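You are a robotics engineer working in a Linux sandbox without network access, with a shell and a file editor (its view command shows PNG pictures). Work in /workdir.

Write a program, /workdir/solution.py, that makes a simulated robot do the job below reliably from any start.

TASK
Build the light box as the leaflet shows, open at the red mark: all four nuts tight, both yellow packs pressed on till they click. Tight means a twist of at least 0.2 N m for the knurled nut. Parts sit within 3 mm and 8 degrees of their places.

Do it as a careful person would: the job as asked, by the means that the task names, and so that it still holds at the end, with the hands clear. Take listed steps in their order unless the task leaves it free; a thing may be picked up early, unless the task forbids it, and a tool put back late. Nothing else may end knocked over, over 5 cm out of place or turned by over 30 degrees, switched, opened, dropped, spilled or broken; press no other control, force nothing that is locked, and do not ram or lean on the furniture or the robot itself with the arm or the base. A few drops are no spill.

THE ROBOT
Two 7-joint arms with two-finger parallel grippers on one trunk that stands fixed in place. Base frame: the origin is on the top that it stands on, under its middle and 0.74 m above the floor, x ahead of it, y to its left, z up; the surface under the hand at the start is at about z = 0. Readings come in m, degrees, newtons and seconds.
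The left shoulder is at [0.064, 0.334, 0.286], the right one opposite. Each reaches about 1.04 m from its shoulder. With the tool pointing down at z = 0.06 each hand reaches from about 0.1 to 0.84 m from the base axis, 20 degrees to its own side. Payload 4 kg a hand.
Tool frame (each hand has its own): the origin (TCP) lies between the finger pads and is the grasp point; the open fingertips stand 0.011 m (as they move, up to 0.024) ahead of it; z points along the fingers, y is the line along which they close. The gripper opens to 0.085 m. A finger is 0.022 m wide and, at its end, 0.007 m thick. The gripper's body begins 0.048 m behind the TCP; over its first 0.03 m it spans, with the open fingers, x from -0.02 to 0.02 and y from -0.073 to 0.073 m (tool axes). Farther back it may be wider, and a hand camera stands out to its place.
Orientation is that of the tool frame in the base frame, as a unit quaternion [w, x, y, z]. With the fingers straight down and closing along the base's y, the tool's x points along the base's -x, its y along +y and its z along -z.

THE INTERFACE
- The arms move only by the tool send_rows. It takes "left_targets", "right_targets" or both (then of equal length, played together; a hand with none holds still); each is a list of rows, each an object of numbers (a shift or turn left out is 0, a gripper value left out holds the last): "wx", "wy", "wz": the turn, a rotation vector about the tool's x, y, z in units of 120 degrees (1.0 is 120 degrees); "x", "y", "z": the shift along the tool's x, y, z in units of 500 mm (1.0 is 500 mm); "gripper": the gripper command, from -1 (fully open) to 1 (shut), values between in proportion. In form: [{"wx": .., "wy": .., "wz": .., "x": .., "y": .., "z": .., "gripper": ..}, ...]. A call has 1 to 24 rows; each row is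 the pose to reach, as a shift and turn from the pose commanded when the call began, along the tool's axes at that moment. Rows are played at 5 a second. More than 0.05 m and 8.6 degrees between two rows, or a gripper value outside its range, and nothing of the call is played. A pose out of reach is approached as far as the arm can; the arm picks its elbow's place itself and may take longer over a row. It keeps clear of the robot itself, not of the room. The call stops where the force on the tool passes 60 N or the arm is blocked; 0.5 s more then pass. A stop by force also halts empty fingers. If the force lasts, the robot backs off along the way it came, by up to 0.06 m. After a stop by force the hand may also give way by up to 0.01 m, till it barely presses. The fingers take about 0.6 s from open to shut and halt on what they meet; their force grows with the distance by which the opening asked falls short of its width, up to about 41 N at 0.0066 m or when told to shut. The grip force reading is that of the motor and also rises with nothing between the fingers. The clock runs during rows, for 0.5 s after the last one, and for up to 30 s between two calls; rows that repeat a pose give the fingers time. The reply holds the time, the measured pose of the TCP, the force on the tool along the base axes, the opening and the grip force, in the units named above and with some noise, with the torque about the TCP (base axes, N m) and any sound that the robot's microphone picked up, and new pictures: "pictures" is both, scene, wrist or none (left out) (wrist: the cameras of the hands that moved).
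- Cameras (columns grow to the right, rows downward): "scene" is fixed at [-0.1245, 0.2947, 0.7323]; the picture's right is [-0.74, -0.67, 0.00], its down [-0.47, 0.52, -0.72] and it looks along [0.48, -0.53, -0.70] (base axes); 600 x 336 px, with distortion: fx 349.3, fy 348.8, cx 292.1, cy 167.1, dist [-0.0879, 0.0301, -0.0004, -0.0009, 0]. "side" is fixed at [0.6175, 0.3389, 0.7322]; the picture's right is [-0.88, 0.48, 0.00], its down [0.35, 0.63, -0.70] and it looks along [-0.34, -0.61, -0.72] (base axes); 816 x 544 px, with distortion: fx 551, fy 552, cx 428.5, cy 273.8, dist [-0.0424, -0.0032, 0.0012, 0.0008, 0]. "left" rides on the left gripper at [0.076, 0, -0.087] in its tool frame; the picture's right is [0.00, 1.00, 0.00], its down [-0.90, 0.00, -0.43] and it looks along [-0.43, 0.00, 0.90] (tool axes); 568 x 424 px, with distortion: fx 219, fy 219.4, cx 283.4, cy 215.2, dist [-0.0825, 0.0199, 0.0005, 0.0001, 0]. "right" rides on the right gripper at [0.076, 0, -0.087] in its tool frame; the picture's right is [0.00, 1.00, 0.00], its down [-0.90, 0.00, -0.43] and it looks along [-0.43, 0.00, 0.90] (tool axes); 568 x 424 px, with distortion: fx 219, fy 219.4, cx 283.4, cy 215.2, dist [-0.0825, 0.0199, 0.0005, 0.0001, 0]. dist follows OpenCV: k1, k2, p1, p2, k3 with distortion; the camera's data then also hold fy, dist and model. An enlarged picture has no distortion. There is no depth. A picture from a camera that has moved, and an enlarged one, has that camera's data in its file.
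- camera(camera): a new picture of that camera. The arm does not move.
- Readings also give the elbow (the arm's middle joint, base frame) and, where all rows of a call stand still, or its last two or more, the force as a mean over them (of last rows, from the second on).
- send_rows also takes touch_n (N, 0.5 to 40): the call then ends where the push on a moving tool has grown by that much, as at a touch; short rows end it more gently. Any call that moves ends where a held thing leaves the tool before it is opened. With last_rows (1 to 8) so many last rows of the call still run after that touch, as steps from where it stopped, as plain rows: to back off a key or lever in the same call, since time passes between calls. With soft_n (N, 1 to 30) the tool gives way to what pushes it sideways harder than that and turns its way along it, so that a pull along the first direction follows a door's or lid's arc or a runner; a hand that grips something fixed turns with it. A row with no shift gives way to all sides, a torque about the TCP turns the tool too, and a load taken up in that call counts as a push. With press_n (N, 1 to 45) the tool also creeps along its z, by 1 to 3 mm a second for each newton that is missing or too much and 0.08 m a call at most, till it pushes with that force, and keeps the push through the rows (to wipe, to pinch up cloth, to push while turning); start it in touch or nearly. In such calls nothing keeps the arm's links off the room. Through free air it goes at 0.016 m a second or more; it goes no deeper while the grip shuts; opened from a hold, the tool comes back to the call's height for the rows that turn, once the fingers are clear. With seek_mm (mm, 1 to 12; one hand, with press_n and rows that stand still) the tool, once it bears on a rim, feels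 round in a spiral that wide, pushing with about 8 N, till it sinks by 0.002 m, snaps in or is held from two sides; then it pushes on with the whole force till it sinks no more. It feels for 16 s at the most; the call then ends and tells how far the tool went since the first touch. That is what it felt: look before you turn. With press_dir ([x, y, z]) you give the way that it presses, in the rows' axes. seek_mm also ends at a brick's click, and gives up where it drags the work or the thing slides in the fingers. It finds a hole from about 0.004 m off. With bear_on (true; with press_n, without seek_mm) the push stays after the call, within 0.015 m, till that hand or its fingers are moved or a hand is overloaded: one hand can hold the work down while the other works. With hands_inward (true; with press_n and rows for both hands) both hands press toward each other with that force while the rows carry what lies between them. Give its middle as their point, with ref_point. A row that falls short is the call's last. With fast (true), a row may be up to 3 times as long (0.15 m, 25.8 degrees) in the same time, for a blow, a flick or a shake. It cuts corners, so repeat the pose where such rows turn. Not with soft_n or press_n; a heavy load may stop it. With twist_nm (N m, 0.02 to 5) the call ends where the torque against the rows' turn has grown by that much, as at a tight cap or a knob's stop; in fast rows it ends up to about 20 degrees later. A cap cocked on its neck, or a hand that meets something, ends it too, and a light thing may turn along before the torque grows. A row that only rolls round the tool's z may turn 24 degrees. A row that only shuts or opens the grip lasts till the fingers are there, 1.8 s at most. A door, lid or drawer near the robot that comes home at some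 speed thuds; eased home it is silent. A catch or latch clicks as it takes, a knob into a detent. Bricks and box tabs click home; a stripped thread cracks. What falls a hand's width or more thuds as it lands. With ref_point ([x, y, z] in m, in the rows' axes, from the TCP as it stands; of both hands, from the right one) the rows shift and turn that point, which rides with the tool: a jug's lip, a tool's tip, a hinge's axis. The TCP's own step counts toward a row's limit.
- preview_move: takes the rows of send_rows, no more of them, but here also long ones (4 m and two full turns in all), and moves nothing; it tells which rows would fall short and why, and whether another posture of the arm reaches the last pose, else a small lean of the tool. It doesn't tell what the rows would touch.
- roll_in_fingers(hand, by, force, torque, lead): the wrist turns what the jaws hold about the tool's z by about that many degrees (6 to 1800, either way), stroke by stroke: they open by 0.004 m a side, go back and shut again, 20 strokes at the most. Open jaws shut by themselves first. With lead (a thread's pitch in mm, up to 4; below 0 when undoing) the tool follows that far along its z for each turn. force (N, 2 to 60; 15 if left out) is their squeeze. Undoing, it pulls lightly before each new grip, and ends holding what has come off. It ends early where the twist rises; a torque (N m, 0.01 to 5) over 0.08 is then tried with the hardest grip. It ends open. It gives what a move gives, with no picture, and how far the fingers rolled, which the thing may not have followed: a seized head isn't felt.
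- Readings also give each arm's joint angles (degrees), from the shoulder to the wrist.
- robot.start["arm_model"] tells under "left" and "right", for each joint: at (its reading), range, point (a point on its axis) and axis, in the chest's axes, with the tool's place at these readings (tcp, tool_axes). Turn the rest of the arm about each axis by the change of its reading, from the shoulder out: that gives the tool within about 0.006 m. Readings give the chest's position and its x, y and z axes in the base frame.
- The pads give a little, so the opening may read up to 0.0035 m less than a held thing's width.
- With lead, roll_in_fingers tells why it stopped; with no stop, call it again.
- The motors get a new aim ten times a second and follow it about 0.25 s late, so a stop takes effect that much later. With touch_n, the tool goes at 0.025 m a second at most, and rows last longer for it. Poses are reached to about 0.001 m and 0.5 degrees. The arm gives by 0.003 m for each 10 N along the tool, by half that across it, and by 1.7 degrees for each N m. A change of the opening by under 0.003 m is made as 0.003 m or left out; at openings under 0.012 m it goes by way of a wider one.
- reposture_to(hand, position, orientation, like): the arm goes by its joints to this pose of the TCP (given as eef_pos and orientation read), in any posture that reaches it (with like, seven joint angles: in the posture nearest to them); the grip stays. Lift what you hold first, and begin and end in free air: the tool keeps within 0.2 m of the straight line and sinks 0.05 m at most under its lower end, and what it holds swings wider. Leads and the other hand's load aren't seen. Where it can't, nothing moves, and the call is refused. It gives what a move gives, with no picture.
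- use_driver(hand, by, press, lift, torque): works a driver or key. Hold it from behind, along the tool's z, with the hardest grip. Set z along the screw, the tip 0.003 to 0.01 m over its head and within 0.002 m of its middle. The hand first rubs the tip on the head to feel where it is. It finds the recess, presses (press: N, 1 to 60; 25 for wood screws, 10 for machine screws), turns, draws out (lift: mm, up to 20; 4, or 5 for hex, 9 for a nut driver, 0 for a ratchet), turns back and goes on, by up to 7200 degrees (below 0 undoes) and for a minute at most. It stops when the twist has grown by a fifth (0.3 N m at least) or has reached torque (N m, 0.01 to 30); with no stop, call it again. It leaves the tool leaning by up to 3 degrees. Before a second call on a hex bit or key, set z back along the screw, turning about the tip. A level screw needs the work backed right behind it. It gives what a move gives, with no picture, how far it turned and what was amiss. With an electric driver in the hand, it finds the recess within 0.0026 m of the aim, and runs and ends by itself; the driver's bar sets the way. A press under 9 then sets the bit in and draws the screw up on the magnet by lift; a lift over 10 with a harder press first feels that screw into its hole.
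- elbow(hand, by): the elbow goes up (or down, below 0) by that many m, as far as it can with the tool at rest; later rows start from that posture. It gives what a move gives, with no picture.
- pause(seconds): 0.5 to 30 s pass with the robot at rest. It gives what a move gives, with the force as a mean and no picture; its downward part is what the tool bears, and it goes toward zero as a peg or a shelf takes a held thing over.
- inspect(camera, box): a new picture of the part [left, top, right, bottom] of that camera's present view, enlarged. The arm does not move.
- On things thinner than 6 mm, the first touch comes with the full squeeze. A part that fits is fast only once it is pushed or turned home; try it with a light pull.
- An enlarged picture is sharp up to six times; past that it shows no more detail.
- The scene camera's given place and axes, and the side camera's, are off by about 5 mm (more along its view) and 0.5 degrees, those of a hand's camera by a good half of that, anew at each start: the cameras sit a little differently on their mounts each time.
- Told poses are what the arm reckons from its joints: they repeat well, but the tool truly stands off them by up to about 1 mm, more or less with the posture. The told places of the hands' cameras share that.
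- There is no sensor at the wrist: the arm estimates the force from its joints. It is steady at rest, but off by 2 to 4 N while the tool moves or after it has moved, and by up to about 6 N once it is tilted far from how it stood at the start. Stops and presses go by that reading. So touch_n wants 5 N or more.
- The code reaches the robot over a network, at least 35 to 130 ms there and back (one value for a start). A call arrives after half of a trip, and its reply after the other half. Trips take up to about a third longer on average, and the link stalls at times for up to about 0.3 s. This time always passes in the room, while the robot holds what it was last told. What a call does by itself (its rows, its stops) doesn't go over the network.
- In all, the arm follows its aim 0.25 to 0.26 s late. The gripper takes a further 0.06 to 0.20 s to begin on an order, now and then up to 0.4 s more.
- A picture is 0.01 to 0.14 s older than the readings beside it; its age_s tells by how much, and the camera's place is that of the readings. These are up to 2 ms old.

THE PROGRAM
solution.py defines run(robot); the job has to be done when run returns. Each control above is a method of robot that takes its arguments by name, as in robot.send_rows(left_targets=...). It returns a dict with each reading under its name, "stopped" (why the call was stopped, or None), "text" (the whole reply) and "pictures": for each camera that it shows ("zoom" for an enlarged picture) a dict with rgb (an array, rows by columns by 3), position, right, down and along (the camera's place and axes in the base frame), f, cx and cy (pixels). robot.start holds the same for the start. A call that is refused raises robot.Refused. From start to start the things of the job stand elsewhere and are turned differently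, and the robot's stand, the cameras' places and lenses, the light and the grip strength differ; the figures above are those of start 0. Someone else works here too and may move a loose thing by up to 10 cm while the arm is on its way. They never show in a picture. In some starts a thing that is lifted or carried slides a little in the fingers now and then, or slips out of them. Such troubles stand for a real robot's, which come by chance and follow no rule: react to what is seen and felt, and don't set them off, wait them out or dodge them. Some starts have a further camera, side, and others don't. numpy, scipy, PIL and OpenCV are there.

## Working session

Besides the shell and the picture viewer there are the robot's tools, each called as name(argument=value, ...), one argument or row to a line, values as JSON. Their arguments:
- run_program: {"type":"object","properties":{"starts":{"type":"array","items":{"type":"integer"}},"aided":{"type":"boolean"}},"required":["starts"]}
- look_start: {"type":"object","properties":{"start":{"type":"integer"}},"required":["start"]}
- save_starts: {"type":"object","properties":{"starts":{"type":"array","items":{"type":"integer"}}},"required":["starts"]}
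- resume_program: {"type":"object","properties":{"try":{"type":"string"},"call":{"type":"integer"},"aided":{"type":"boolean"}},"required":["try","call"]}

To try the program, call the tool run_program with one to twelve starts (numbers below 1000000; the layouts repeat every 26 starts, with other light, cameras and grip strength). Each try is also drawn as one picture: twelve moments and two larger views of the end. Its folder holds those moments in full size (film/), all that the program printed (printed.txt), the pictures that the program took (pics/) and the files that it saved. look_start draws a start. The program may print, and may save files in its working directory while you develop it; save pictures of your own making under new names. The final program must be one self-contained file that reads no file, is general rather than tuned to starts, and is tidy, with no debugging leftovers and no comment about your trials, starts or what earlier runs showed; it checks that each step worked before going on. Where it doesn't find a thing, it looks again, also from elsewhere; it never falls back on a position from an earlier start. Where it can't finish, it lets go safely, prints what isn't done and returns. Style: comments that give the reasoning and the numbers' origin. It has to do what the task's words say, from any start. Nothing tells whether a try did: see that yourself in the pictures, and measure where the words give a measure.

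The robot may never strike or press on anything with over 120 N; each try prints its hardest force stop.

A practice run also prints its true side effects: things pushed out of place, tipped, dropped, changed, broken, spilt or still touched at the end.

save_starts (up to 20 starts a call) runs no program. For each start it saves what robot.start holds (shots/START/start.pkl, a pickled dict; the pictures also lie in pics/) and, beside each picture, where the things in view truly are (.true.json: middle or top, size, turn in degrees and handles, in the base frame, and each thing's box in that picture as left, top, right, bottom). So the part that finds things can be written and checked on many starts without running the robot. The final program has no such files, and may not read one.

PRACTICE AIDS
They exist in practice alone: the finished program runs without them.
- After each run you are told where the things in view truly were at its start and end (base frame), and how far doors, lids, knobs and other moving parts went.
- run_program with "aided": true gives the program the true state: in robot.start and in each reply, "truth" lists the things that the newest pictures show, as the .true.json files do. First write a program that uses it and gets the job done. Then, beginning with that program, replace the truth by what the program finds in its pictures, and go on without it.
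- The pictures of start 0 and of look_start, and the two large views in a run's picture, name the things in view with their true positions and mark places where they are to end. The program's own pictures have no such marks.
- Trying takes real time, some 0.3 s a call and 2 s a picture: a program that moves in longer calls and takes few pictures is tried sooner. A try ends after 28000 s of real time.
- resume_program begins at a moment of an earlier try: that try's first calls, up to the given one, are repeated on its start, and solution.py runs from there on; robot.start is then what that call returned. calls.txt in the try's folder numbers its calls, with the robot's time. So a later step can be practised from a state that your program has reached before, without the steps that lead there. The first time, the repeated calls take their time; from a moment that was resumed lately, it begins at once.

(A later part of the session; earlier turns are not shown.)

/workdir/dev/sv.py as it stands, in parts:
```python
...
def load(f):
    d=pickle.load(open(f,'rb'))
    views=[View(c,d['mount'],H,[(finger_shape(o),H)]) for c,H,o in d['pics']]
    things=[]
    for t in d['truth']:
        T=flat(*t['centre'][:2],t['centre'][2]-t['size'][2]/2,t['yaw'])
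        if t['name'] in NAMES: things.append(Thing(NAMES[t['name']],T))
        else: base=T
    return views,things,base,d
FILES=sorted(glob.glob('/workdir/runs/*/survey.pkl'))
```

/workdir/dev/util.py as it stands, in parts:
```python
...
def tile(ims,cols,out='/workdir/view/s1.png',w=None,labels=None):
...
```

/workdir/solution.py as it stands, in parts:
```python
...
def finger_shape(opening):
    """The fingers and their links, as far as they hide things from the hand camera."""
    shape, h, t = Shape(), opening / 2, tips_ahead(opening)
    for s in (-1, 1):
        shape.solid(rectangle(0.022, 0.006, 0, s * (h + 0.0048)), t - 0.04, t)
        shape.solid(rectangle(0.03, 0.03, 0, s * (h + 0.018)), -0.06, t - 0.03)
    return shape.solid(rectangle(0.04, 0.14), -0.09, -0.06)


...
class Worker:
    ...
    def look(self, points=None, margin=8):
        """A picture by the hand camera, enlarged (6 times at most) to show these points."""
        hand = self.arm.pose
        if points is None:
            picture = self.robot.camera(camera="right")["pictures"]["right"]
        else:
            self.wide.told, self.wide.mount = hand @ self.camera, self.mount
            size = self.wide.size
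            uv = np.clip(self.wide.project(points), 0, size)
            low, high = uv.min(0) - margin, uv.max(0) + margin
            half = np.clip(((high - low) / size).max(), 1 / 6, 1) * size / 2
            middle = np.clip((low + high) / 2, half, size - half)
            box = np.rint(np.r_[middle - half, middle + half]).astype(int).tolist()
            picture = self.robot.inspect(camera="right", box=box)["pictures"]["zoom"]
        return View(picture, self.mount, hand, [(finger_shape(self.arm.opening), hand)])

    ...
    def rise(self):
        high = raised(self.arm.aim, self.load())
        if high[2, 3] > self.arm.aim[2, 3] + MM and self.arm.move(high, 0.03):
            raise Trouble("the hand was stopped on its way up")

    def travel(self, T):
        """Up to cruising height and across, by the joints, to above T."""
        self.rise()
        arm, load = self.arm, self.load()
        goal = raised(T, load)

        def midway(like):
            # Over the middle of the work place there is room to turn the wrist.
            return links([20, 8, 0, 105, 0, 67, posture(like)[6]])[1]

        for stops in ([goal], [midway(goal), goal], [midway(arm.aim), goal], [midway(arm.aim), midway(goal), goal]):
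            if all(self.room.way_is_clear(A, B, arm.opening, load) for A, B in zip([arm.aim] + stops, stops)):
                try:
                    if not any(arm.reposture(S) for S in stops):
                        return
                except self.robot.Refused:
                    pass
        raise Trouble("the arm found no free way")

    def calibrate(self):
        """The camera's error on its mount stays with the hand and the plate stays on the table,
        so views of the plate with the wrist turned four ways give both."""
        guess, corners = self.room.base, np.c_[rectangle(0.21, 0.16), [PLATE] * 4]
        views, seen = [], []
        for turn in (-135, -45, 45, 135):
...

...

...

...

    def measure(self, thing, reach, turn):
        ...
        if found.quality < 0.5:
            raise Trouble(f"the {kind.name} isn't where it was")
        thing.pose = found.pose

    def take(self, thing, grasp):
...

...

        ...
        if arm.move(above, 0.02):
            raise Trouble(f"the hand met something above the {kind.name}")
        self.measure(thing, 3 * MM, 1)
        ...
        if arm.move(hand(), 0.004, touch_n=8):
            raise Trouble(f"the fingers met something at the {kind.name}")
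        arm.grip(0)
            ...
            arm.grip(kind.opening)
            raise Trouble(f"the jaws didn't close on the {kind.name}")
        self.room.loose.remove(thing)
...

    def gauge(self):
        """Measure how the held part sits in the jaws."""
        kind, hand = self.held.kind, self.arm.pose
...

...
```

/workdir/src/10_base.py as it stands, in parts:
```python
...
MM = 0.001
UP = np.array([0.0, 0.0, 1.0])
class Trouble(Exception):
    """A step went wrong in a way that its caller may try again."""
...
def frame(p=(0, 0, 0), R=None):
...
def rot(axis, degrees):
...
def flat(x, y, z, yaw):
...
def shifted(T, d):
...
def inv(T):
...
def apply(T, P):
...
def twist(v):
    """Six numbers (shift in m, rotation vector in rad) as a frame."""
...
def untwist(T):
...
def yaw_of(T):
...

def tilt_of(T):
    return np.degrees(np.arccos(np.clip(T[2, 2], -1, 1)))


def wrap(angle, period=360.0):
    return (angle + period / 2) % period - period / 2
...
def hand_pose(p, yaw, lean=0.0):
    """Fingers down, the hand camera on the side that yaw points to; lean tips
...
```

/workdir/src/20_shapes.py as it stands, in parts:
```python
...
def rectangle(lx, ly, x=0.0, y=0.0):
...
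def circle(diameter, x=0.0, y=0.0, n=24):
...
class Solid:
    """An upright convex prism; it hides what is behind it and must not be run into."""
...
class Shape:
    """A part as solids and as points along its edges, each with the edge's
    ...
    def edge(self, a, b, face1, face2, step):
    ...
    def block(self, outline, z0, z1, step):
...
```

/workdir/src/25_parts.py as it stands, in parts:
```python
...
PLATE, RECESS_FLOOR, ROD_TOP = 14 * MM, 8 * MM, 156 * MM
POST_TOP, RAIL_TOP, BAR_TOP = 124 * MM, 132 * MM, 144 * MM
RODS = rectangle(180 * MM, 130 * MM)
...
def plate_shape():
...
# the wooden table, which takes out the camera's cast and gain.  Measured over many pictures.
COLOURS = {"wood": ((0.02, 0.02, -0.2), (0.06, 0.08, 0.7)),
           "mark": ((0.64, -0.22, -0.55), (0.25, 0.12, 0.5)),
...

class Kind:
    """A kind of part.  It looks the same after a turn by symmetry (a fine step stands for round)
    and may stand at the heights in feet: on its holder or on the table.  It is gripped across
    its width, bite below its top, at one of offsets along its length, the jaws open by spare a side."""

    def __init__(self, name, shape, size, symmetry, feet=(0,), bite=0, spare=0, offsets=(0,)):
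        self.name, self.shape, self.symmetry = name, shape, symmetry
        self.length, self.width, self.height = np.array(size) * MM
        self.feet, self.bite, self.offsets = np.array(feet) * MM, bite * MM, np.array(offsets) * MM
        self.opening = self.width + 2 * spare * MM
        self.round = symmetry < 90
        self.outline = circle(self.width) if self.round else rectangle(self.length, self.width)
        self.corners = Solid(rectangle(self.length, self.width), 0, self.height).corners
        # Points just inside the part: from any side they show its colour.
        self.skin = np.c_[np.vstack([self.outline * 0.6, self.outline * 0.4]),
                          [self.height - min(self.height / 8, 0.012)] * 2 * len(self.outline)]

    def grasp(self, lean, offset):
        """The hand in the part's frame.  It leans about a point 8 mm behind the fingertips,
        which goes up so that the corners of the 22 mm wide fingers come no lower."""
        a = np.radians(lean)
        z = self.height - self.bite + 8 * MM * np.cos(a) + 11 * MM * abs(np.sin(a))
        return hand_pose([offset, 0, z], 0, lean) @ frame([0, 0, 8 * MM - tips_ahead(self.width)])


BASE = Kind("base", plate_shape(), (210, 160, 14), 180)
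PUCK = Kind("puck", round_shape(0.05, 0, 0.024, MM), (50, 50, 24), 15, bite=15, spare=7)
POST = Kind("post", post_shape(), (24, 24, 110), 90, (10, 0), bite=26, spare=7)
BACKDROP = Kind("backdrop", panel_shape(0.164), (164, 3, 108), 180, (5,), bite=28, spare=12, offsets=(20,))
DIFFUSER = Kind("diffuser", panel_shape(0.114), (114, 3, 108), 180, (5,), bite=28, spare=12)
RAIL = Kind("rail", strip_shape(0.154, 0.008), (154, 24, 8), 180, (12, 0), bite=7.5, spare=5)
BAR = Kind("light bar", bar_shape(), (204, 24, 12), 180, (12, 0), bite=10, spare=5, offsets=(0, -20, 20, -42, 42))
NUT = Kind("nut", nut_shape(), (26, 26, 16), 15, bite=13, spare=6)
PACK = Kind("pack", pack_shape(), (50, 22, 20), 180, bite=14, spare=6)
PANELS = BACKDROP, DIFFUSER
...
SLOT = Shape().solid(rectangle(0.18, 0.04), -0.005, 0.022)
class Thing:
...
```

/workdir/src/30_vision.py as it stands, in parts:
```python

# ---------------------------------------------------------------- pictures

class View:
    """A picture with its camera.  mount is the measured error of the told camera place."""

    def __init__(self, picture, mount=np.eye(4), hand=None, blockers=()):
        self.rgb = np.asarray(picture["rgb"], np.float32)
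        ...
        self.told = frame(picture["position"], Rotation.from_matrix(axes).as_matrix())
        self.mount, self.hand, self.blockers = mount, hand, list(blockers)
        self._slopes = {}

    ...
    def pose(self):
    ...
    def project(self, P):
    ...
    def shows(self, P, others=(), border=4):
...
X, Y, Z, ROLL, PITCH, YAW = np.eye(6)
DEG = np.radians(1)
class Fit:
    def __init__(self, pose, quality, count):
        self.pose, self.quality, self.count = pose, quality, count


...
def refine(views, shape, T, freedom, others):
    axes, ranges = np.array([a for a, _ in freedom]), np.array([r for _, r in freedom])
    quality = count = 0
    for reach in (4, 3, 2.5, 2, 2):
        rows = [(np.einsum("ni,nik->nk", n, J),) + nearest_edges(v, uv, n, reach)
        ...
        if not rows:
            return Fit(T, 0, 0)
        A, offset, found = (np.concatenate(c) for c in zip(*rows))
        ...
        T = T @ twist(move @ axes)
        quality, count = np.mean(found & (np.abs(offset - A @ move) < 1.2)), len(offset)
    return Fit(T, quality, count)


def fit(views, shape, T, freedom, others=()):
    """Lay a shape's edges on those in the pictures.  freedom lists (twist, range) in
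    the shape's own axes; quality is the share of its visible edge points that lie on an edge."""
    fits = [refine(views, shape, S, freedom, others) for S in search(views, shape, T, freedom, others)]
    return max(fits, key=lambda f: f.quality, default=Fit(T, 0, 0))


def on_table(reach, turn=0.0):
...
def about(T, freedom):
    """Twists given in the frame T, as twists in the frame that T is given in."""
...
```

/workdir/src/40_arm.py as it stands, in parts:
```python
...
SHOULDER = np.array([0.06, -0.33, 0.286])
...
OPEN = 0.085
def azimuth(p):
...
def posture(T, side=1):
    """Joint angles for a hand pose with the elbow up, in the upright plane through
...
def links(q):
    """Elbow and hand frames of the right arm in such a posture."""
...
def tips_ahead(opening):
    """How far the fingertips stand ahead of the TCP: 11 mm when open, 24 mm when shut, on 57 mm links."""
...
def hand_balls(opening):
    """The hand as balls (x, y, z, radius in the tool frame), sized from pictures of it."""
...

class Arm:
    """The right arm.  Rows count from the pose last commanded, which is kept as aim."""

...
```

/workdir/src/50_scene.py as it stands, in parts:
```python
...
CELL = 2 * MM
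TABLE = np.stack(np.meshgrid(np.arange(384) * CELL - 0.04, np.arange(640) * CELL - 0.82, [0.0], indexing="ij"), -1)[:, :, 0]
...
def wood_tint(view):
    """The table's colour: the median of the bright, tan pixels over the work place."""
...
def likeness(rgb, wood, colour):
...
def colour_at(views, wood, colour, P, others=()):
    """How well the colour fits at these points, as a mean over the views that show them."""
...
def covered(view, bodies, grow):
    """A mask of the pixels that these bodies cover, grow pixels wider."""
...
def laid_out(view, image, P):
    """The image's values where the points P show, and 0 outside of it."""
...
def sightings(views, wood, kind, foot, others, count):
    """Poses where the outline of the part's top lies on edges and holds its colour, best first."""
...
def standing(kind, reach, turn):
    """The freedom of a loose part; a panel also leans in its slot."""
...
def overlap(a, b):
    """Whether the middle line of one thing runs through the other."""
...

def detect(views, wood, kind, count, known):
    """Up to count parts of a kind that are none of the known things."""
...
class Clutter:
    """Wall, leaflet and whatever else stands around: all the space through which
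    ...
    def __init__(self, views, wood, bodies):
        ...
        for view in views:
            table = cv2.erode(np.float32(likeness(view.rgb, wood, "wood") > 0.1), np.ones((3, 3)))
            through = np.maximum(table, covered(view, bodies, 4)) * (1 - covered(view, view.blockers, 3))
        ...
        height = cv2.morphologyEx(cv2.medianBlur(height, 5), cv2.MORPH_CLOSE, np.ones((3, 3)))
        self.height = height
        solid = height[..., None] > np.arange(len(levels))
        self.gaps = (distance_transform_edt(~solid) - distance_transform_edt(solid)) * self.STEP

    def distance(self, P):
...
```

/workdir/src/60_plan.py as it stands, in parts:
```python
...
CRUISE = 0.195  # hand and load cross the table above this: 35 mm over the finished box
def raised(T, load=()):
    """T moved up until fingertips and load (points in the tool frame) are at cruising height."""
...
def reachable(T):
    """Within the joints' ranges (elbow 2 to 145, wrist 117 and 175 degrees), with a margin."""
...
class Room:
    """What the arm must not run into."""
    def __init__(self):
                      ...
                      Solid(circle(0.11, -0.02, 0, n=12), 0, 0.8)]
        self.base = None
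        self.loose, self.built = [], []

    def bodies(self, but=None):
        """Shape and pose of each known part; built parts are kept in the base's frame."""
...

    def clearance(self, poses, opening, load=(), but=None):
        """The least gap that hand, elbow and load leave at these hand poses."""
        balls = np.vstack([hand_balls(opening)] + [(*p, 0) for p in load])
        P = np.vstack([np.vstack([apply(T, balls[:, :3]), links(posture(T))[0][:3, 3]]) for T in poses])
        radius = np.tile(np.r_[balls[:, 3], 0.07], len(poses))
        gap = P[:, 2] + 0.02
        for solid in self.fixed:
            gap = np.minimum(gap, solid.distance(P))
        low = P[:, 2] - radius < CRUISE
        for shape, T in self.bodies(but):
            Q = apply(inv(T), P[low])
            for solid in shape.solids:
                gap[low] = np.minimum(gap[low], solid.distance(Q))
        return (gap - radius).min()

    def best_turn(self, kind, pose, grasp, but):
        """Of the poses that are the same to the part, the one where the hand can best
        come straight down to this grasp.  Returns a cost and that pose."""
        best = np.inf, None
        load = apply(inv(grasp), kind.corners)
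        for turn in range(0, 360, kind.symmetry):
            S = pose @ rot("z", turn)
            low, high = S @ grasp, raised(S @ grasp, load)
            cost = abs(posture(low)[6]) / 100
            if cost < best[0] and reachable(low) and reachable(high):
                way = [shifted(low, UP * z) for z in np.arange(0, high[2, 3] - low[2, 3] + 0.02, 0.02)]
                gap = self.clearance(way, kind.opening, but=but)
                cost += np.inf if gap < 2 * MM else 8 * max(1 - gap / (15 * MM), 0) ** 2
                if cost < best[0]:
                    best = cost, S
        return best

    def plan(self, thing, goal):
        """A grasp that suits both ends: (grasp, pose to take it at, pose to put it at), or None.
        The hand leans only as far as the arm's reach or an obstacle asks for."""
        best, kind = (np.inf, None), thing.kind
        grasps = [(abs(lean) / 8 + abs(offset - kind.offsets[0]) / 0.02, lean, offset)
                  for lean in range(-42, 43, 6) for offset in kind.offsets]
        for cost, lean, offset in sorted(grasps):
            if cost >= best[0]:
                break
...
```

View /workdir/view/s1.png

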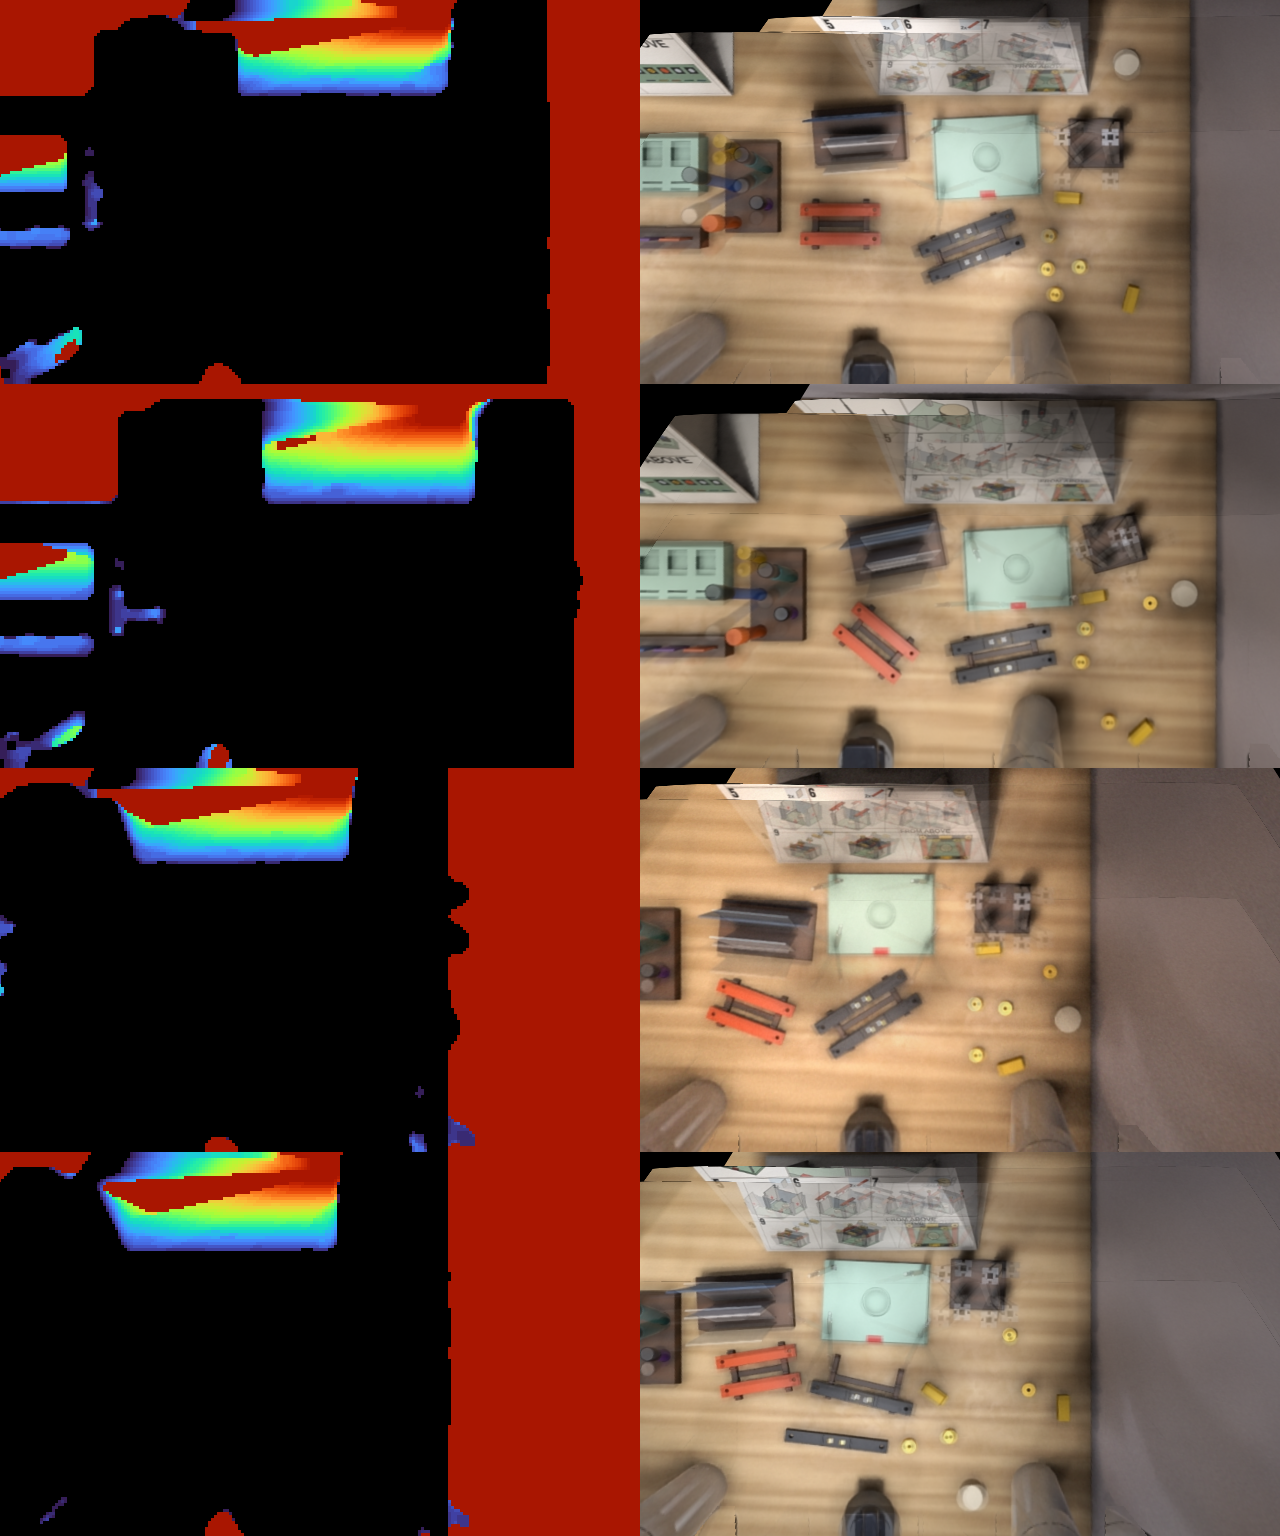

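```bash
cd /workdir && python - <<'E'
s=open('src/25_parts.py').read()
s=s.replace('"wood": ((0.02, 0.02, -0.2), (0.06, 0.08, 0.7))','"wood": ((0.02, 0.03, -0.15), (0.06, 0.06, 0.6))')
open('src/25_parts.py','w').write(s)
s=open('src/50_scene.py').read()
s=s.replace('"wood") > 0.1)','"wood") > 0.2)')
s=s.replace("""        self.height = height
""","""        self.height = height
        self.wall = np.median([floor[0, row.argmax(), 1] for row in height == 0 if row.any()])
""")
open('src/50_scene.py','w').write(s)
s=open('src/60_plan.py').read()
a=s.index("    def clearance(")
s=s[:a]+'''    def clearance(self, poses, opening, load=(), but=None):
        """The least gaps that hand, elbow and load leave at these hand poses: to what
        is known for sure, and to the clutter, which may be smaller than it seems."""
        balls = np.vstack([hand_balls(opening)] + [(*p, 0) for p in load])
        P = np.vstack([np.vstack([apply(T, balls[:, :3]), links(posture(T))[0][:3, 3]]) for T in poses])
        radius = np.tile(np.r_[balls[:, 3], 0.07], len(poses))
        gap = np.minimum(P[:, 2] + 0.02, P[:, 1] - self.wall)
        for solid in self.fixed:
            gap = np.minimum(gap, solid.distance(P))
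        low = P[:, 2] - radius < CRUISE
        for shape, T in self.bodies(but):
            Q = apply(inv(T), P[low])
            for solid in shape.solids:
                gap[low] = np.minimum(gap[low], solid.distance(Q))
        near = P[:, 2] < 0.45
        return (gap - radius).min(), (self.clutter.distance(P[near]) - radius[near]).min() if self.clutter else 1

    def best_turn(self, kind, pose, grasp, but):
        """Of the poses that are the same to the part, the one where the hand can best
        come straight down to this grasp.  Returns a cost and that pose."""
        best = np.inf, None
        load = apply(inv(grasp), kind.corners)
        for turn in range(0, 360, kind.symmetry):
            S = pose @ rot("z", turn)
            low, high = S @ grasp, raised(S @ grasp, load)
            cost = abs(posture(low)[6]) / 100
            if cost < best[0] and reachable(low) and reachable(high):
                way = [shifted(low, UP * z) for z in np.arange(0, high[2, 3] - low[2, 3] + 0.02, 0.02)]
                gap, doubtful = self.clearance(way, kind.opening, but=but)
                cost += np.inf if gap < 2 * MM else 8 * max(1 - min(gap, doubtful) / (15 * MM), 0) ** 2
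                if cost < best[0]:
                    best = cost, S
        return best

    def plan(self, thing, goal):
        """A grasp that suits both ends: its cost and (grasp, pose to take it at, pose to put it at).
        The hand leans only as far as the arm's reach or an obstacle asks for."""
        best, kind = (np.inf, None), thing.kind
        grasps = [(abs(lean) / 8 + abs(offset - kind.offsets[0]) / 0.02, lean, offset)
                  for lean in range(-42, 43, 6) for offset in kind.offsets]
        for cost, lean, offset in sorted(grasps):
            if cost >= best[0]:
                break
            grasp = kind.grasp(lean, offset)
            taking, source = self.best_turn(kind, thing.pose, grasp, thing)
            if cost + taking < best[0]:
                putting, target = self.best_turn(kind, goal, grasp, thing)
                if cost + taking + putting < best[0]:
                    best = cost + taking + putting, (grasp, source, target)
        return best

    def way_is_clear(self, A, B, opening, load):
        a, b = posture(A), posture(B)
        poses = [links(a + (b - a) * t)[1] for t in np.linspace(0, 1, 19)]
        ends = np.minimum(np.array(self.clearance([A, B], opening, load)) - MM, [12 * MM, 0])
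        return all(self.clearance(poses, opening, load) >= ends)
'''
s=s.replace("        self.base = None\n","        self.wall, self.clutter, self.base = -np.inf, None, None\n")
open('src/60_plan.py','w').write(s)
E
cat > dev/t_plan.py <<'E'
exec(open('/workdir/dev/sv.py').read())
from multiprocessing import Pool
STEPS=[(PUCK,frame(UP*RECESS_FLOOR))]+[(POST,flat(x,y,PLATE,0)) for x,y in RODS]+[(BACKDROP,flat(0,.065,PLATE,0))]+[(DIFFUSER,flat(x,0,PLATE,90)) for x in(.09,-.09)]+[(RAIL,flat(x,0,POST_TOP,90)) for x in(.09,-.09)]+[(BAR,flat(0,y,RAIL_TOP,0)) for y in(.065,-.065)]+[(NUT,flat(x,y,BAR_TOP,0)) for x,y in RODS]+[(PACK,flat(0,y,BAR_TOP,0)) for y in(.065,-.065)]
def one(f):
    views,things,base,d=load(f); wood=wood_tint(views[0]); known=things+[Thing(BASE,base)]
    known+=detect(views,wood,PACK,2,known)[:2]; known+=detect(views,wood,NUT,1,known)[:1]
    r=Room(); r.base=base; r.loose=[t for t in known if t.kind is not BASE]; r.clutter=Clutter(views,wood,r.bodies()); r.wall=r.clutter.wall
    s=f[-18:-11]+' wall %.3f/%.3f '%(r.wall-base[1,3],Clutter(views[:1],wood,[]).wall-base[1,3]); t0=time.time()
    for kind,goal in STEPS:
        c,p,t=min([r.plan(t,base@goal)+(t,) for t in r.loose if t.kind is kind],key=lambda x:x[0])
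        if p is None: s+=' '+kind.name+' NONE %.2f,%.2f'%tuple(t.pose[:2,3])
        else:
            g=p[0]; lean=np.degrees(np.arctan2(-g[0,2],-g[2,2])); gs=[r.clearance([S@g],kind.opening,but=t) for S in p[1:]]
            if c>3 or abs(lean)>1: s+=' %s %.0f°/%.0f c%.1f'%(kind.name[:4],lean,(g@[0,0,tips_ahead(kind.width)-.008,1])[0]*1e3,c)+('[%d %d %d %d]'%tuple(np.ravel(gs)*1e3) if c>7 else '')
        r.loose.remove(t); r.built.append(Thing(kind,goal))
    return s+' %.0fs'%(time.time()-t0)
if __name__=='__main__':
    fs=FILES if len(sys.argv)<2 else [f for f in FILES if any(a in f for a in sys.argv[1:])]
    with Pool(2) as p:
        for r in p.imap(one,fs): print(r,flush=True)
E
OMP_NUM_THREADS=1 python dev/t_plan.py
```

```text
start26 wall -0.421/-0.415  puck 12°/0 c4.7 back -0°/20 c4.1 diff -0°/0 c3.6 ligh 6°/0 c1.5 ligh 6°/0 c1.7 nut 12°/0 c4.5 nut 12°/0 c4.6 nut 24°/0 c5.9 pack 42°/0 c7.3[28 56 8 52] pack 24°/0 c116.6[3 -41 8 176] 5s
start27 wall -0.398/-0.398  puck -0°/0 c3.3 back -0°/20 c4.1 diff -0°/0 c3.3 ligh 6°/20 c3.0 ligh 30°/0 c4.2 nut 18°/0 c5.1 nut 18°/0 c5.6 nut 30°/0 c6.8 nut 36°/0 c7.3[25 44 6 79] pack 12°/0 c4.5 pack 18°/0 c4.7 5s
start28 wall -0.394/-0.394  puck 12°/0 c4.8 post 6°/0 c2.8 back -0°/20 c3.9 diff -0°/0 c3.6 ligh 12°/0 c2.1 ligh 18°/20 c4.0 nut 6°/0 c4.1 nut 6°/0 c3.7 nut 18°/0 c5.0 nut 18°/0 c5.4 pack -0°/0 c3.8 pack NONE 0.27,-0.61 6s
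start29 wall -0.424/-0.412  puck 18°/0 c5.1 back -0°/20 c4.0 diff -0°/0 c3.4 ligh 18°/0 c2.8 ligh 42°/0 c5.7 nut 6°/0 c4.0 nut 12°/0 c4.5 nut 12°/0 c4.9 nut 30°/0 c6.6 pack 12°/0 c4.4 pack NONE 0.12,-0.52 7s
start30 wall -0.392/-0.386  puck 12°/0 c4.9 post -0°/0 c3.1 back -0°/20 c4.4 diff -0°/0 c3.8 ligh 42°/0 c5.6 ligh 30°/42 c6.9 nut -0°/0 c3.1 nut 18°/0 c5.2 nut 24°/0 c5.9 nut 24°/0 c5.9 pack 12°/0 c4.3 pack 18°/0 c4.8 5s
start31 wall -0.418/-0.418  puck -0°/0 c4.7 post -0°/0 c3.4 back -18°/20 c6.7 diff -6°/0 c4.2 diff -12°/0 c2.8 nut 12°/0 c4.5 nut 24°/0 c5.9 nut 24°/0 c5.8 pack -6°/0 c4.2 pack 30°/0 c5.7 6s
start32 wall -0.408/-0.402  puck -0°/0 c3.9 post -0°/0 c3.5 back -0°/20 c3.5 diff -0°/0 c3.0 ligh 18°/0 c2.6 nut 12°/0 c4.3 nut 18°/0 c5.2 nut 30°/0 c6.8 nut 36°/0 c7.3[18 17 6 50] pack -0°/0 c3.7 pack NONE 0.27,-0.46 6s
start33 wall -0.413/-0.407  puck -30°/0 c7.5[8 14 7 98] back -0°/20 c3.9 diff -0°/0 c3.2 ligh -0°/-42 c3.0 nut 12°/0 c4.3 nut 18°/0 c5.2 nut 24°/0 c6.0 nut 24°/0 c5.9 pack -0°/0 c3.4 pack -0°/0 c3.7 6s
start34 wall -0.411/-0.411  puck 30°/0 c6.5 back -6°/20 c4.8 diff -0°/0 c3.2 nut 6°/0 c3.5 nut 6°/0 c3.9 nut 12°/0 c4.5 nut 24°/0 c6.5 pack -0°/0 c3.9 pack NONE 0.14,-0.28 5s
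start35 wall -0.394/-0.394  puck 18°/0 c5.3 post 6°/0 c3.1 post -0°/0 c3.8 back -12°/20 c5.6 diff -0°/0 c3.5 diff -6°/0 c1.8 nut 6°/0 c3.6 nut 12°/0 c4.4 nut 18°/0 c5.2 nut 30°/0 c7.1[20 71 6 59] pack -0°/0 c3.7 pack NONE 0.12,-0.25 6s
start36 wall -0.422/-0.422  puck 30°/0 c6.5 post -0°/0 c3.5 back -18°/20 c6.3 diff -6°/0 c4.5 diff -12°/0 c3.0 nut 6°/0 c3.9 nut 12°/0 c4.4 nut 18°/0 c5.1 pack NONE 0.22,-0.38 5s
start37 wall -0.417/-0.411  puck 30°/0 c6.3 post -0°/0 c3.5 back -0°/20 c4.0 diff -0°/0 c3.3 ligh 12°/0 c2.2 nut -0°/0 c3.0 nut -0°/0 c3.4 nut 12°/0 c4.6 nut 24°/0 c5.9 pack 6°/0 c4.6 pack NONE 0.19,-0.55 4s
```

```bash
cd /workdir && grep -hE "w [0-9]\.[0-9] " runs/015_start9/log.txt | head -3 | cut -c1-150; python - <<'E'
import re
s=open('src/25_parts.py').read()
a=s.index('class Kind:'); b=s.index('BASE = Kind')
s=s[:a]+'''class Kind:
    """A kind of part.  It looks the same after a turn by symmetry (a fine step stands for round)
    and may stand at the heights in feet: on its holder or on the table.  The jaws open by spare
    a side and take it bite below its top, at one of the grips (offset along it, turn)."""

    def __init__(self, name, shape, size, symmetry, feet=(0,), bite=0, spare=0, grips=((0, 0),)):
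        self.name, self.shape, self.symmetry, self.grips = name, shape, symmetry, grips
        self.length, self.width, self.height = np.array(size) * MM
        self.feet, self.bite, self.spare = np.array(feet) * MM, bite * MM, spare * MM
        self.round = symmetry < 90
        self.outline = circle(self.width) if self.round else rectangle(self.length, self.width)
        self.corners = Solid(rectangle(self.length, self.width), 0, self.height).corners
        # Points just inside the part: from any side they show its colour.
        self.skin = np.c_[np.vstack([self.outline * 0.6, self.outline * 0.4]),
                          [self.height - min(self.height / 8, 0.012)] * 2 * len(self.outline)]

    def span(self, grasp):
        """How wide the part is between the jaws."""
        return self.length if abs(grasp[0, 1]) > 0.7 else self.width

    def opening(self, grasp):
        return self.span(grasp) + 2 * self.spare

    def grasp(self, lean=0, offset=0, turn=0):
        """The hand in the part's frame.  It leans about a point 8 mm behind the fingertips,
        which goes up so that the corners of the 22 mm wide fingers come no lower."""
        a = np.radians(lean)
        pads = hand_pose([offset * MM, 0, self.height - self.bite + (8 * np.cos(a) + 11 * abs(np.sin(a))) * MM], turn, lean)
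        return pads @ frame([0, 0, 8 * MM - tips_ahead(self.span(pads))])


'''+s[b:]
s=s.replace("spare=12, offsets=(20,))","spare=12, grips=[(20, 0)])")
s=s.replace("spare=5, offsets=(0, -20, 20, -42, 42))","spare=5,\n           grips=[(offset, 0) for offset in (0, -20, 20, -42, 42)])")
s=s.replace("180, bite=14, spare=6)","180, bite=14, spare=6, grips=[(0, 0), (0, 90)])")
open('src/25_parts.py','w').write(s)

s=open('src/10_base.py').read()
s+='''

def lean_of(T):
    return np.degrees(np.arctan2(T[2, 0], -T[2, 2])) * -1
'''
s=s.replace("np.degrees(np.arctan2(T[2, 0], -T[2, 2])) * -1","np.degrees(np.arctan2(-T[2, 0], -T[2, 2]))")
s=s.replace('''def tilt_of(T):
    return np.degrees(np.arccos(np.clip(T[2, 2], -1, 1)))


''','')
open('src/10_base.py','w').write(s)

s=open('src/30_vision.py').read()
s=s.replace('''    def __init__(self, pose, quality, count):
        self.pose, self.quality, self.count = pose, quality, count
''','''    """quality is the share of the visible edge points that lie on an edge; grip is the
    mean square of how far these move with each freedom, which says how well it is fixed."""

    def __init__(self, pose, quality=0.0, grip=None):
        self.pose, self.quality, self.grip = pose, quality, grip
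'''.replace('grip','hold'))
s=s.replace("    quality = count = 0\n","").replace("return Fit(T, 0, 0)","return Fit(T)").replace("default=Fit(T, 0, 0)","default=Fit(T)")
s=s.replace('''        quality, count = np.mean(found & (np.abs(offset - A @ move) < 1.2)), len(offset)
    return Fit(T, quality, count)''','''    # The few extra points in the divisor keep a mostly hidden shape from scoring well.
    return Fit(T, np.sum(found & (np.abs(offset - A @ move) < 1.2)) / (len(offset) + 2), (A.T * w) @ A / (w.sum() + 2))''')
s=s.replace('''    """Lay a shape's edges on those in the pictures.  freedom lists (twist, range) in
    the shape's own axes; quality is the share of its visible edge points that lie on an edge."""''','''    """Lay a shape's edges on those in the pictures.  freedom lists (twist, range) in the shape's own axes."""''')
open('src/30_vision.py','w').write(s)

s=open('src/40_arm.py').read()
a=s.index('class Arm:')
s=s[:a]+'''class Dropped(Trouble):
    """The held part has left the jaws."""


class Arm:
    """The right arm.  Rows count from the pose last commanded, which is kept as aim."""

    def __init__(self, robot):
        self.robot, self.state = robot, dict(robot.start)
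        self.aim = self.pose
        self.holding = None  # the width of what the jaws hold
        self.heard = ""

    def call(self, control, aim=None, **arguments):
        try:
            reply = getattr(self.robot, control)(**arguments)
        except self.robot.Refused as refusal:
            raise Trouble(f"{control} was refused: {refusal}")
        self.state.update(reply)
        self.heard += " ".join(line for line in reply["text"].splitlines() if line.startswith("heard"))
        self.aim = self.pose if reply["stopped"] or aim is None else aim
        if self.holding and self.opening < min(self.holding / 3, self.holding - 2 * MM):
            self.holding = None
            raise Dropped("the part slipped out of the jaws")
        return reply["stopped"]

    @property
    def pose(self):
        w, x, y, z = self.state["right_orientation"]
        return frame(self.state["right_eef_pos"], Rotation.from_quat([x, y, z, w]).as_matrix())

    @property
    def opening(self):
        return self.state["right_grip_width"]

    def reposture(self, T, hand="right"):
        x, y, z, w = Rotation.from_matrix(T[:3, :3]).as_quat().tolist()
        return self.call("reposture_to", T if hand == "right" else self.aim, hand=hand, position=T[:3, 3].tolist(),
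                         orientation=[w, x, y, z], like=posture(T, 1 if hand == "right" else -1).tolist())

    def play(self, poses, **options):
        rows = [dict(zip(("x", "y", "z", "wx", "wy", "wz"),
                         (untwist(inv(self.aim) @ T) / np.repeat([0.5, 120 * DEG], 3)).tolist())) for T in poses]
        return self.call("send_rows", None if "press_n" in options else poses[-1], right_targets=rows, **options)

    def move(self, T, step=0.02, **options):
        """A straight line to T, step metres (or four times as many radians) a row."""
        start = self.aim
        way = untwist(inv(start) @ T)
        n = max(1, int(np.ceil(max(np.linalg.norm(way[:3]), np.linalg.norm(way[3:]) / 4) / step)))
        poses = [start @ twist(way * (i + 1) / n) for i in range(n)]
        for i in range(0, n, 24):
            stopped = self.play(poses[i:i + 24], **options)
            if stopped:
                return stopped
        return None

    def grip(self, opening):
        self.holding = None
        self.call("send_rows", self.aim, right_targets=[{"gripper": float(np.clip(1 - 2 * opening / OPEN, -1, 1))}])
'''
open('src/40_arm.py','w').write(s)

s=open('src/50_scene.py').read()
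a=s.index('def detect(')
s=s[:a]+'''def rated(views, wood, kind, T, freedom, others):
    """The part fitted near T.  In many pictures real parts scored over 0.75 and look-alikes under 0.7."""
    found = fit(views, kind.shape, T, freedom, list(others) + [(SLOT, T)] * (kind in PANELS))
    found.quality *= min(colour_at(views, wood, kind.name, apply(found.pose, kind.skin), others) / 0.2, 1)
    return found


def detect(views, wood, kind, count, known):
    """Up to count parts of a kind that are none of the known things."""
    others = [(t.kind.shape, t.pose) for t in known]
    fits = []
    for foot in kind.feet:
        for T in sightings(views, wood, kind, foot, others, count + 4):
            P = apply(T, kind.skin)
            near = sorted(views, key=lambda v: np.linalg.norm(v.pose[:3, 3] - P[0]) / (v.shows(P).mean() + 1e-3))
            fits.append(rated(near[:3], wood, kind, T, standing(kind, 6 * MM, 3), others))
    things = []
    for found in sorted(fits, key=lambda f: -f.quality):
        thing = Thing(kind, found.pose)
        if found.quality > 0.68 and not any(overlap(thing, t) for t in known + things):
            things.append(thing)
    return things[:count]


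class Clutter:
    """Wall, leaflet and whatever else stands around: all the space through which
    no view shows the table or a known body.  That errs on the large side."""
    STEP = 3 * CELL

    def __init__(self, views, wood, bodies):
        floor, levels = TABLE[::3, ::3], np.arange(60) * self.STEP
        free = np.zeros((len(levels),) + floor.shape[:2], bool)
        votes = np.zeros(floor.shape[:2])
        for view in views:
            table = cv2.erode(np.float32(likeness(view.rgb, wood, "wood") > 0.2), np.ones((3, 3)))
            known, clear = covered(view, bodies, 4), 1 - covered(view, view.blockers, 3)
            free |= np.array([laid_out(view, np.maximum(table, known) * clear, floor + UP * z) > 0.5 for z in levels])
            votes += laid_out(view, (2 * table - 1) * (1 - known) * clear, floor)
        # Nothing hangs over the table, so above a free place all is free.  Specks are noise.
        height = np.uint8((~np.logical_or.accumulate(free)).sum(0))
        height = cv2.morphologyEx(cv2.medianBlur(height, 5), cv2.MORPH_CLOSE, np.ones((3, 3)))
        solid = height[..., None] > np.arange(len(levels))
        self.gaps = (distance_transform_edt(~solid) - distance_transform_edt(solid)) * self.STEP
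        self.bare = distance_transform_edt((votes > 0) & (height == 0)) * self.STEP
        self.wall = np.median([floor[0, row.argmax(), 1] for row in height == 0 if row.any()])

    def cells(self, P):
        return tuple(np.clip(np.rint((P - TABLE[0, 0]) / self.STEP).astype(int), 0, np.array(self.gaps.shape) - 1).T)

    def distance(self, P):
        return self.gaps[self.cells(P)]

    def bare_table(self, P):
        """How far the bare table reaches round these points."""
        return self.bare[self.cells(P)[:2]]
'''
open('src/50_scene.py','w').write(s)

s=open('src/60_plan.py').read()
s=s.replace("self.clearance(way, kind.opening, but=but)","self.clearance(way, kind.opening(grasp), but=but)")
a=s.index('    def plan('); b=s.index('    def way_is_clear')
s=s[:a]+'''    def plan(self, thing, goal, most_lean):
        """A grasp that suits both ends: its cost and (grasp, pose to take it at, pose to put it at).
        The hand leans only as far as the arm's reach or an obstacle asks for."""
        best, kind = (np.inf, None), thing.kind
        grasps = [(abs(lean) / 8 + rank * 0.7, lean, grip)
                  for lean in range(-most_lean, most_lean + 1, 6) for rank, grip in enumerate(kind.grips)]
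        for cost, lean, grip in sorted(grasps):
            if cost >= best[0]:
                break
            grasp = kind.grasp(lean, *grip)
            taking, source = self.best_turn(kind, thing.pose, grasp, thing)
            if cost + taking < best[0]:
                putting, target = self.best_turn(kind, goal, grasp, thing)
                if cost + taking + putting < best[0]:
                    best = cost + taking + putting, (grasp, source, target)
        return best

    def free_spots(self, thing):
        """Poses on bare table with room for the fingers, those at a handy distance from the shoulder first."""
        kind = thing.kind
        line = np.outer(np.linspace(-0.5, 0.5, 9), [kind.length - kind.width, 0, 0])
        places = TABLE[60:270:10, ::10].reshape(-1, 3)
        rank = np.abs(np.linalg.norm(places[:, :2] - SHOULDER[:2], axis=1) - 0.33)
        for p in places[np.argsort(rank + 0.2 * np.linalg.norm(places - thing.pose[:3, 3], axis=1))]:
            for turn in (0,) if kind.round else (0, 45, -45, 90):
                T = flat(*p, azimuth(p) + turn)
                P, room = apply(T, line) + UP * 0.013, kind.width / 2 + 0.022
                if self.clutter.bare_table(P).min() > room and all(
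                        solid.distance(apply(inv(S), P)).min() > room for shape, S in self.bodies() for solid in shape.solids):
                    yield T

'''+s[b:]
s=s.replace('''    def clearance(''','''    def box(self):
        """The base with what is built on it, as one coarse shape."""
        shape = plate_shape()
        for t in self.built:
            outline, z = t.kind.outline @ t.pose[:2, :2].T + t.pose[:2, 3], t.pose[2, 3]
            shape.block(outline, z, z + t.kind.height, 8 * MM)
        return shape

    def clearance(''',1)
open('src/60_plan.py','w').write(s)
E
cat > src/70_job.py <<'E'


# ---------------------------------------------------------------- looking and handling

def finger_shape(opening):
    """The fingers and their links, as far as they hide things from the hand camera."""
    shape, h, t = Shape(), opening / 2, tips_ahead(opening)
    for s in (-1, 1):
        shape.solid(rectangle(0.022, 0.006, 0, s * (h + 0.0048)), t - 0.04, t)
        shape.solid(rectangle(0.03, 0.03, 0, s * (h + 0.018)), -0.06, t - 0.03)
    return shape.solid(rectangle(0.04, 0.14), -0.09, -0.06)


def upright(T):
    return flat(*T[:3, 3], yaw_of(T))


def likeliest(shift, noise):
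    """How a part has moved in the jaws, from a measured shift.  One picture hardly tells a
    shift along its view from none, so weigh it against what is usual: a firm hold, or a slide."""
    cases = []
    for chance, spread in ((0.85, (0.7, 0.7, 0.4, 0.3, 0.4, 0.4)), (0.15, (2, 0.7, 5, 0.3, 3, 0.4))):
        prior = np.diag((np.repeat([MM, DEG], 3) * spread) ** 2)
        weighed = np.linalg.solve(prior + noise, shift)
        cases.append((2 * np.log(chance) - shift @ weighed - np.linalg.slogdet(prior + noise)[1], prior @ weighed))
    return max(cases, key=lambda case: case[0])[1]


class Worker:
    """Looks at things, takes them up and sets them down."""

    def __init__(self, robot):
        self.arm, self.room = Arm(robot), Room()
        self.wide = View(robot.start["pictures"]["right"])
        self.camera = inv(self.arm.pose) @ self.wide.told
        self.mount, self.wood = np.eye(4), None
        # The held thing; the hand in its frame when it was taken, and as last measured.
        self.held = self.taken = self.grasp = None

    def look(self, points=None, margin=8, at_held=False):
        """A picture by the hand camera, enlarged (6 times at most) to show these points."""
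        arm = self.arm
        if points is None:
            arm.call("camera", arm.aim, camera="right")
        else:
            self.wide.told, self.wide.mount = arm.pose @ self.camera, self.mount
            size = self.wide.size
            uv = np.clip(self.wide.project(points), 0, size)
            low, high = uv.min(0) - margin, uv.max(0) + margin
            half = np.clip(((high - low) / size).max(), 1 / 6, 1) * size / 2
            middle = np.clip((low + high) / 2, half, size - half)
            box = np.rint(np.r_[middle - half, middle + half]).astype(int).tolist()
            arm.call("inspect", arm.aim, camera="right", box=box)
        blockers = [(finger_shape(arm.opening), arm.pose)]
        if arm.holding and not at_held:
            blockers.append((self.held.kind.shape, arm.pose @ inv(self.grasp)))
        return View(arm.state["pictures"]["right" if points is None else "zoom"], self.mount, blockers)

    def load(self):
        return apply(inv(self.grasp), self.held.kind.corners) if self.arm.holding else ()

    def rise(self):
        high = raised(self.arm.aim, self.load())
        if high[2, 3] > self.arm.aim[2, 3] + MM and self.arm.move(high, 0.015):
            raise Trouble("the hand was stopped on its way up")

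    def travel(self, T):
        """Up to cruising height and across to above T.  Long ways go by the joints,
        since rows that turn the hand swing the elbow out toward the wall."""
        self.rise()
        arm, load = self.arm, self.load()
        goal = raised(T, load)
        if (np.abs(untwist(inv(arm.aim) @ goal)) < np.repeat([0.07, 6 * DEG], 3)).all() and not arm.move(goal, 0.015):
            return

        def midway(like):
            # Over the middle of the work place there is room to turn the wrist.
            return raised(links([20, 8, 0, 105, 0, 67, posture(like)[6]])[1], load)

        for stops in ([goal], [midway(goal), goal], [midway(arm.aim), goal], [midway(arm.aim), midway(goal), goal]):
            if all(self.room.way_is_clear(A, B, arm.opening, load) for A, B in zip([arm.aim] + stops, stops)):
                try:
                    if not any(arm.reposture(S) for S in stops):
                        return
                except Dropped:
                    raise
                except Trouble:
                    continue
        raise Trouble("the arm found no free way")

    def calibrate(self):
        """The camera's error on its mount stays with the hand and the plate stays on the table,
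        so views of the plate with the wrist turned four ways give both."""
        guess, corners = self.room.base, BASE.corners[1::2]
        views, seen = [], []
        for turn in (-135, -45, 45, 135):
            self.travel(hand_pose(guess[:3, 3], azimuth(guess[:3, 3]) + turn))
            view = self.look(apply(guess, corners), 14)
            rough = on_table(12 * MM, 3) + [(Z, 6 * MM)]
            found = fit([view], BASE.shape, guess, rough)
            found = refine([view], BASE.shape, found.pose, rough + [(ROLL, DEG), (PITCH, DEG)], ())
            if found.quality > 0.6:
                views.append(view)
                seen.append(view.project(apply(found.pose, corners)))
        if len(views) < 4:
            raise Trouble("the base can't be made out from all sides")

        def base(p):
            return guess @ twist(np.r_[p[6:8], 0, p[8:]])

        def misses(p):
            for view in views:
                view.mount = twist(p[:6])
            pixels = [view.project(apply(base(p), corners)) - uv for view, uv in zip(views, seen)]
            # Corners are good to 0.2 px; the mount is off by about 3 mm and a quarter degree.
            return np.r_[np.ravel(pixels) / 0.2, p[:3] / (3 * MM), p[3:6] / (0.25 * DEG)]

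        p = least_squares(misses, np.zeros(11), x_scale=1e-3).x
        self.mount, self.room.base = twist(p[:6]), upright(base(p))

    def measure(self, thing, reach, turn, earlier=()):
        """Look closely at a loose thing and renew its pose; returns the view."""
        kind = thing.kind
        top = kind.corners[1::2] if kind is POST else kind.corners
        view = self.look(np.vstack([apply(shifted(thing.pose, (x, y, 0)), top) for x, y in rectangle(2 * reach, 2 * reach)]), 4)
        found = rated([view, *earlier], self.wood, kind, thing.pose, standing(kind, reach, turn), self.room.bodies(thing))
        if found.quality < 0.5:
            raise Trouble(f"the {kind.name} isn't where it was")
        thing.pose = found.pose
        return view

    def reach_for(self, thing, grasp):
        """Bring the open jaws round a thing, looking from high up and again from just above it."""
        arm, kind = self.arm, thing.kind

        def hand(above=0.0):
            # A panel leans in its slot; the jaws will stand it upright over its foot.
            return shifted(upright(thing.pose) @ grasp, UP * above)

        self.rise()
        arm.grip(kind.opening(grasp))
        # From straight above a panel is a mere line, so the first look is from the side.
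        self.travel(shifted(hand(), thing.pose[:3, 1] * 0.03 * (kind in PANELS)))
        first = self.measure(thing, 8 * MM, 5)
        if arm.move(shifted(hand(), UP * (arm.aim[2, 3] - hand()[2, 3])), 0.015) \
                or arm.move(hand(kind.bite + 0.03), 0.02, touch_n=12):
            raise Trouble(f"the hand met something above the {kind.name}")
        self.measure(thing, 3 * MM, 1, [first] * (kind in PANELS))
        if arm.move(hand(kind.bite + 0.005), 0.01, touch_n=8) or arm.move(hand(), 0.004, touch_n=8):
            if arm.pose[2, 3] > hand(2.5 * MM)[2, 3]:
                raise Trouble(f"the fingers met something at the {kind.name}")

    def take(self, thing, grasp):
        arm, kind = self.arm, thing.kind
        self.reach_for(thing, grasp)
        arm.grip(0)
        if not -min(4.5 * MM, kind.span(grasp) / 2) < arm.opening - kind.span(grasp) < 2 * MM:
            arm.grip(kind.opening(grasp))
            raise Trouble(f"the jaws didn't close on the {kind.name}")
        # The pads centre the part and lay its faces flat on themselves; along them it stays where it was.
        reached = inv(upright(thing.pose)) @ arm.pose
        miss = reached[:3, 3] - grasp[:3, 3]
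        self.grasp = self.taken = hand_pose(reached[:3, 3] - grasp[:3, 1] * (miss @ grasp[:3, 1]), yaw_of(grasp), lean_of(reached))
        self.held, arm.holding = thing, kind.span(grasp)
        self.room.loose.remove(thing)
        arm.move(shifted(arm.aim, UP * 0.03), 0.008)

    def gauge(self):
        """Measure how the held part sits in the jaws."""
        kind, hand = self.held.kind, self.arm.pose
        pads = flat(*apply(self.taken, UP * 0.012), yaw_of(self.taken))
        guess, taken = hand @ inv(self.grasp), hand @ inv(self.taken)
        view = self.look(apply(guess, kind.corners), 12, at_held=True)
        free = about(pads, zip(np.eye(6), (2 * MM, MM, 4 * MM, DEG, 2 * DEG, DEG)))
        firm, slid = [(X, 2 * MM), (Y, MM)], [(X, 4 * MM), (Y, MM), (Z, 10 * MM), (PITCH, 5 * DEG)]
        firm, slid = (refine([view], kind.shape, fit([view], kind.shape, guess, about(pads, f)).pose, free, ())
                      for f in (firm, slid))
        found = slid if slid.quality > firm.quality + 0.08 else firm
        if found.quality > 0.4:
            # Shading moves whole edges by some 0.15 mm, and a part shows about six of them.
            pixels = 0.15 * MM * view.focal[0] / np.linalg.norm(view.pose[:3, 3] - apply(taken, pads[:3, 3]))
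            noise = np.linalg.inv(6 * found.hold / pixels ** 2 + np.diag(np.repeat([0.05, 1.0], 3) ** -2))
            shift = likeliest(untwist(inv(taken @ pads) @ found.pose @ pads), noise)
            self.grasp = inv(pads @ twist(shift) @ inv(pads)) @ self.taken

    def release(self):
        self.arm.grip(self.held.kind.opening(self.grasp))
        self.rise()

    def set_down(self, T):
        """Put the held part on the table or its holder; it is let go only once it stands."""
        hand = T @ self.grasp
        self.travel(hand)
        self.arm.move(shifted(hand, UP * 0.02), 0.02, touch_n=12) or self.arm.move(shifted(hand, -UP * 0.003), 0.002, touch_n=6)
        if self.arm.pose[2, 3] > hand[2, 3] + 0.012:
            raise Trouble(f"something is in the way of setting the {self.held.kind.name} down")
        self.held.pose = T
        self.room.loose.append(self.held)
        self.release()
E
sed -i 's/def __init__(self, picture, mount=np.eye(4), hand=None, blockers=()):/def __init__(self, picture, mount=np.eye(4), blockers=()):/; s/self.mount, self.hand, self.blockers = mount, hand, list(blockers)/self.mount, self.blockers = mount, list(blockers)/' src/30_vision.py
sed -i "s/View(c,d\['mount'\],H,/View(c,d['mount'],/" dev/sv.py
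python - <<'E'
exec(open('/workdir/dev/sv.py').read())
for l in (-20,0,30): print(lean_of(hand_pose([0,0,0],70,l)), yaw_of(hand_pose([0,0,0],70,l)))
E
```

```text
132 send 1  t 230.8 p 375.8 230.6 108.6 F [-0.3, 1.3, -0.5] T [-0.18, -0.26, 0.22] w 3.0 36.2  
133 send 4  t 232.2 p 375.6 230.8 138.5 F [0.1, 1.2, -1.2] T [-0.41, 0.03, 0.22] w 3.0 36.3  
134 send 1  t 233.0 p 376.0 230.8 141.3 F [0.2, 1.6, -0.5] T [-0.41, -0.08, 0.25] w 3.0 36.5  
-19.999999999999996 70.0
-0.0 70.0
29.999999999999996 70.0
```

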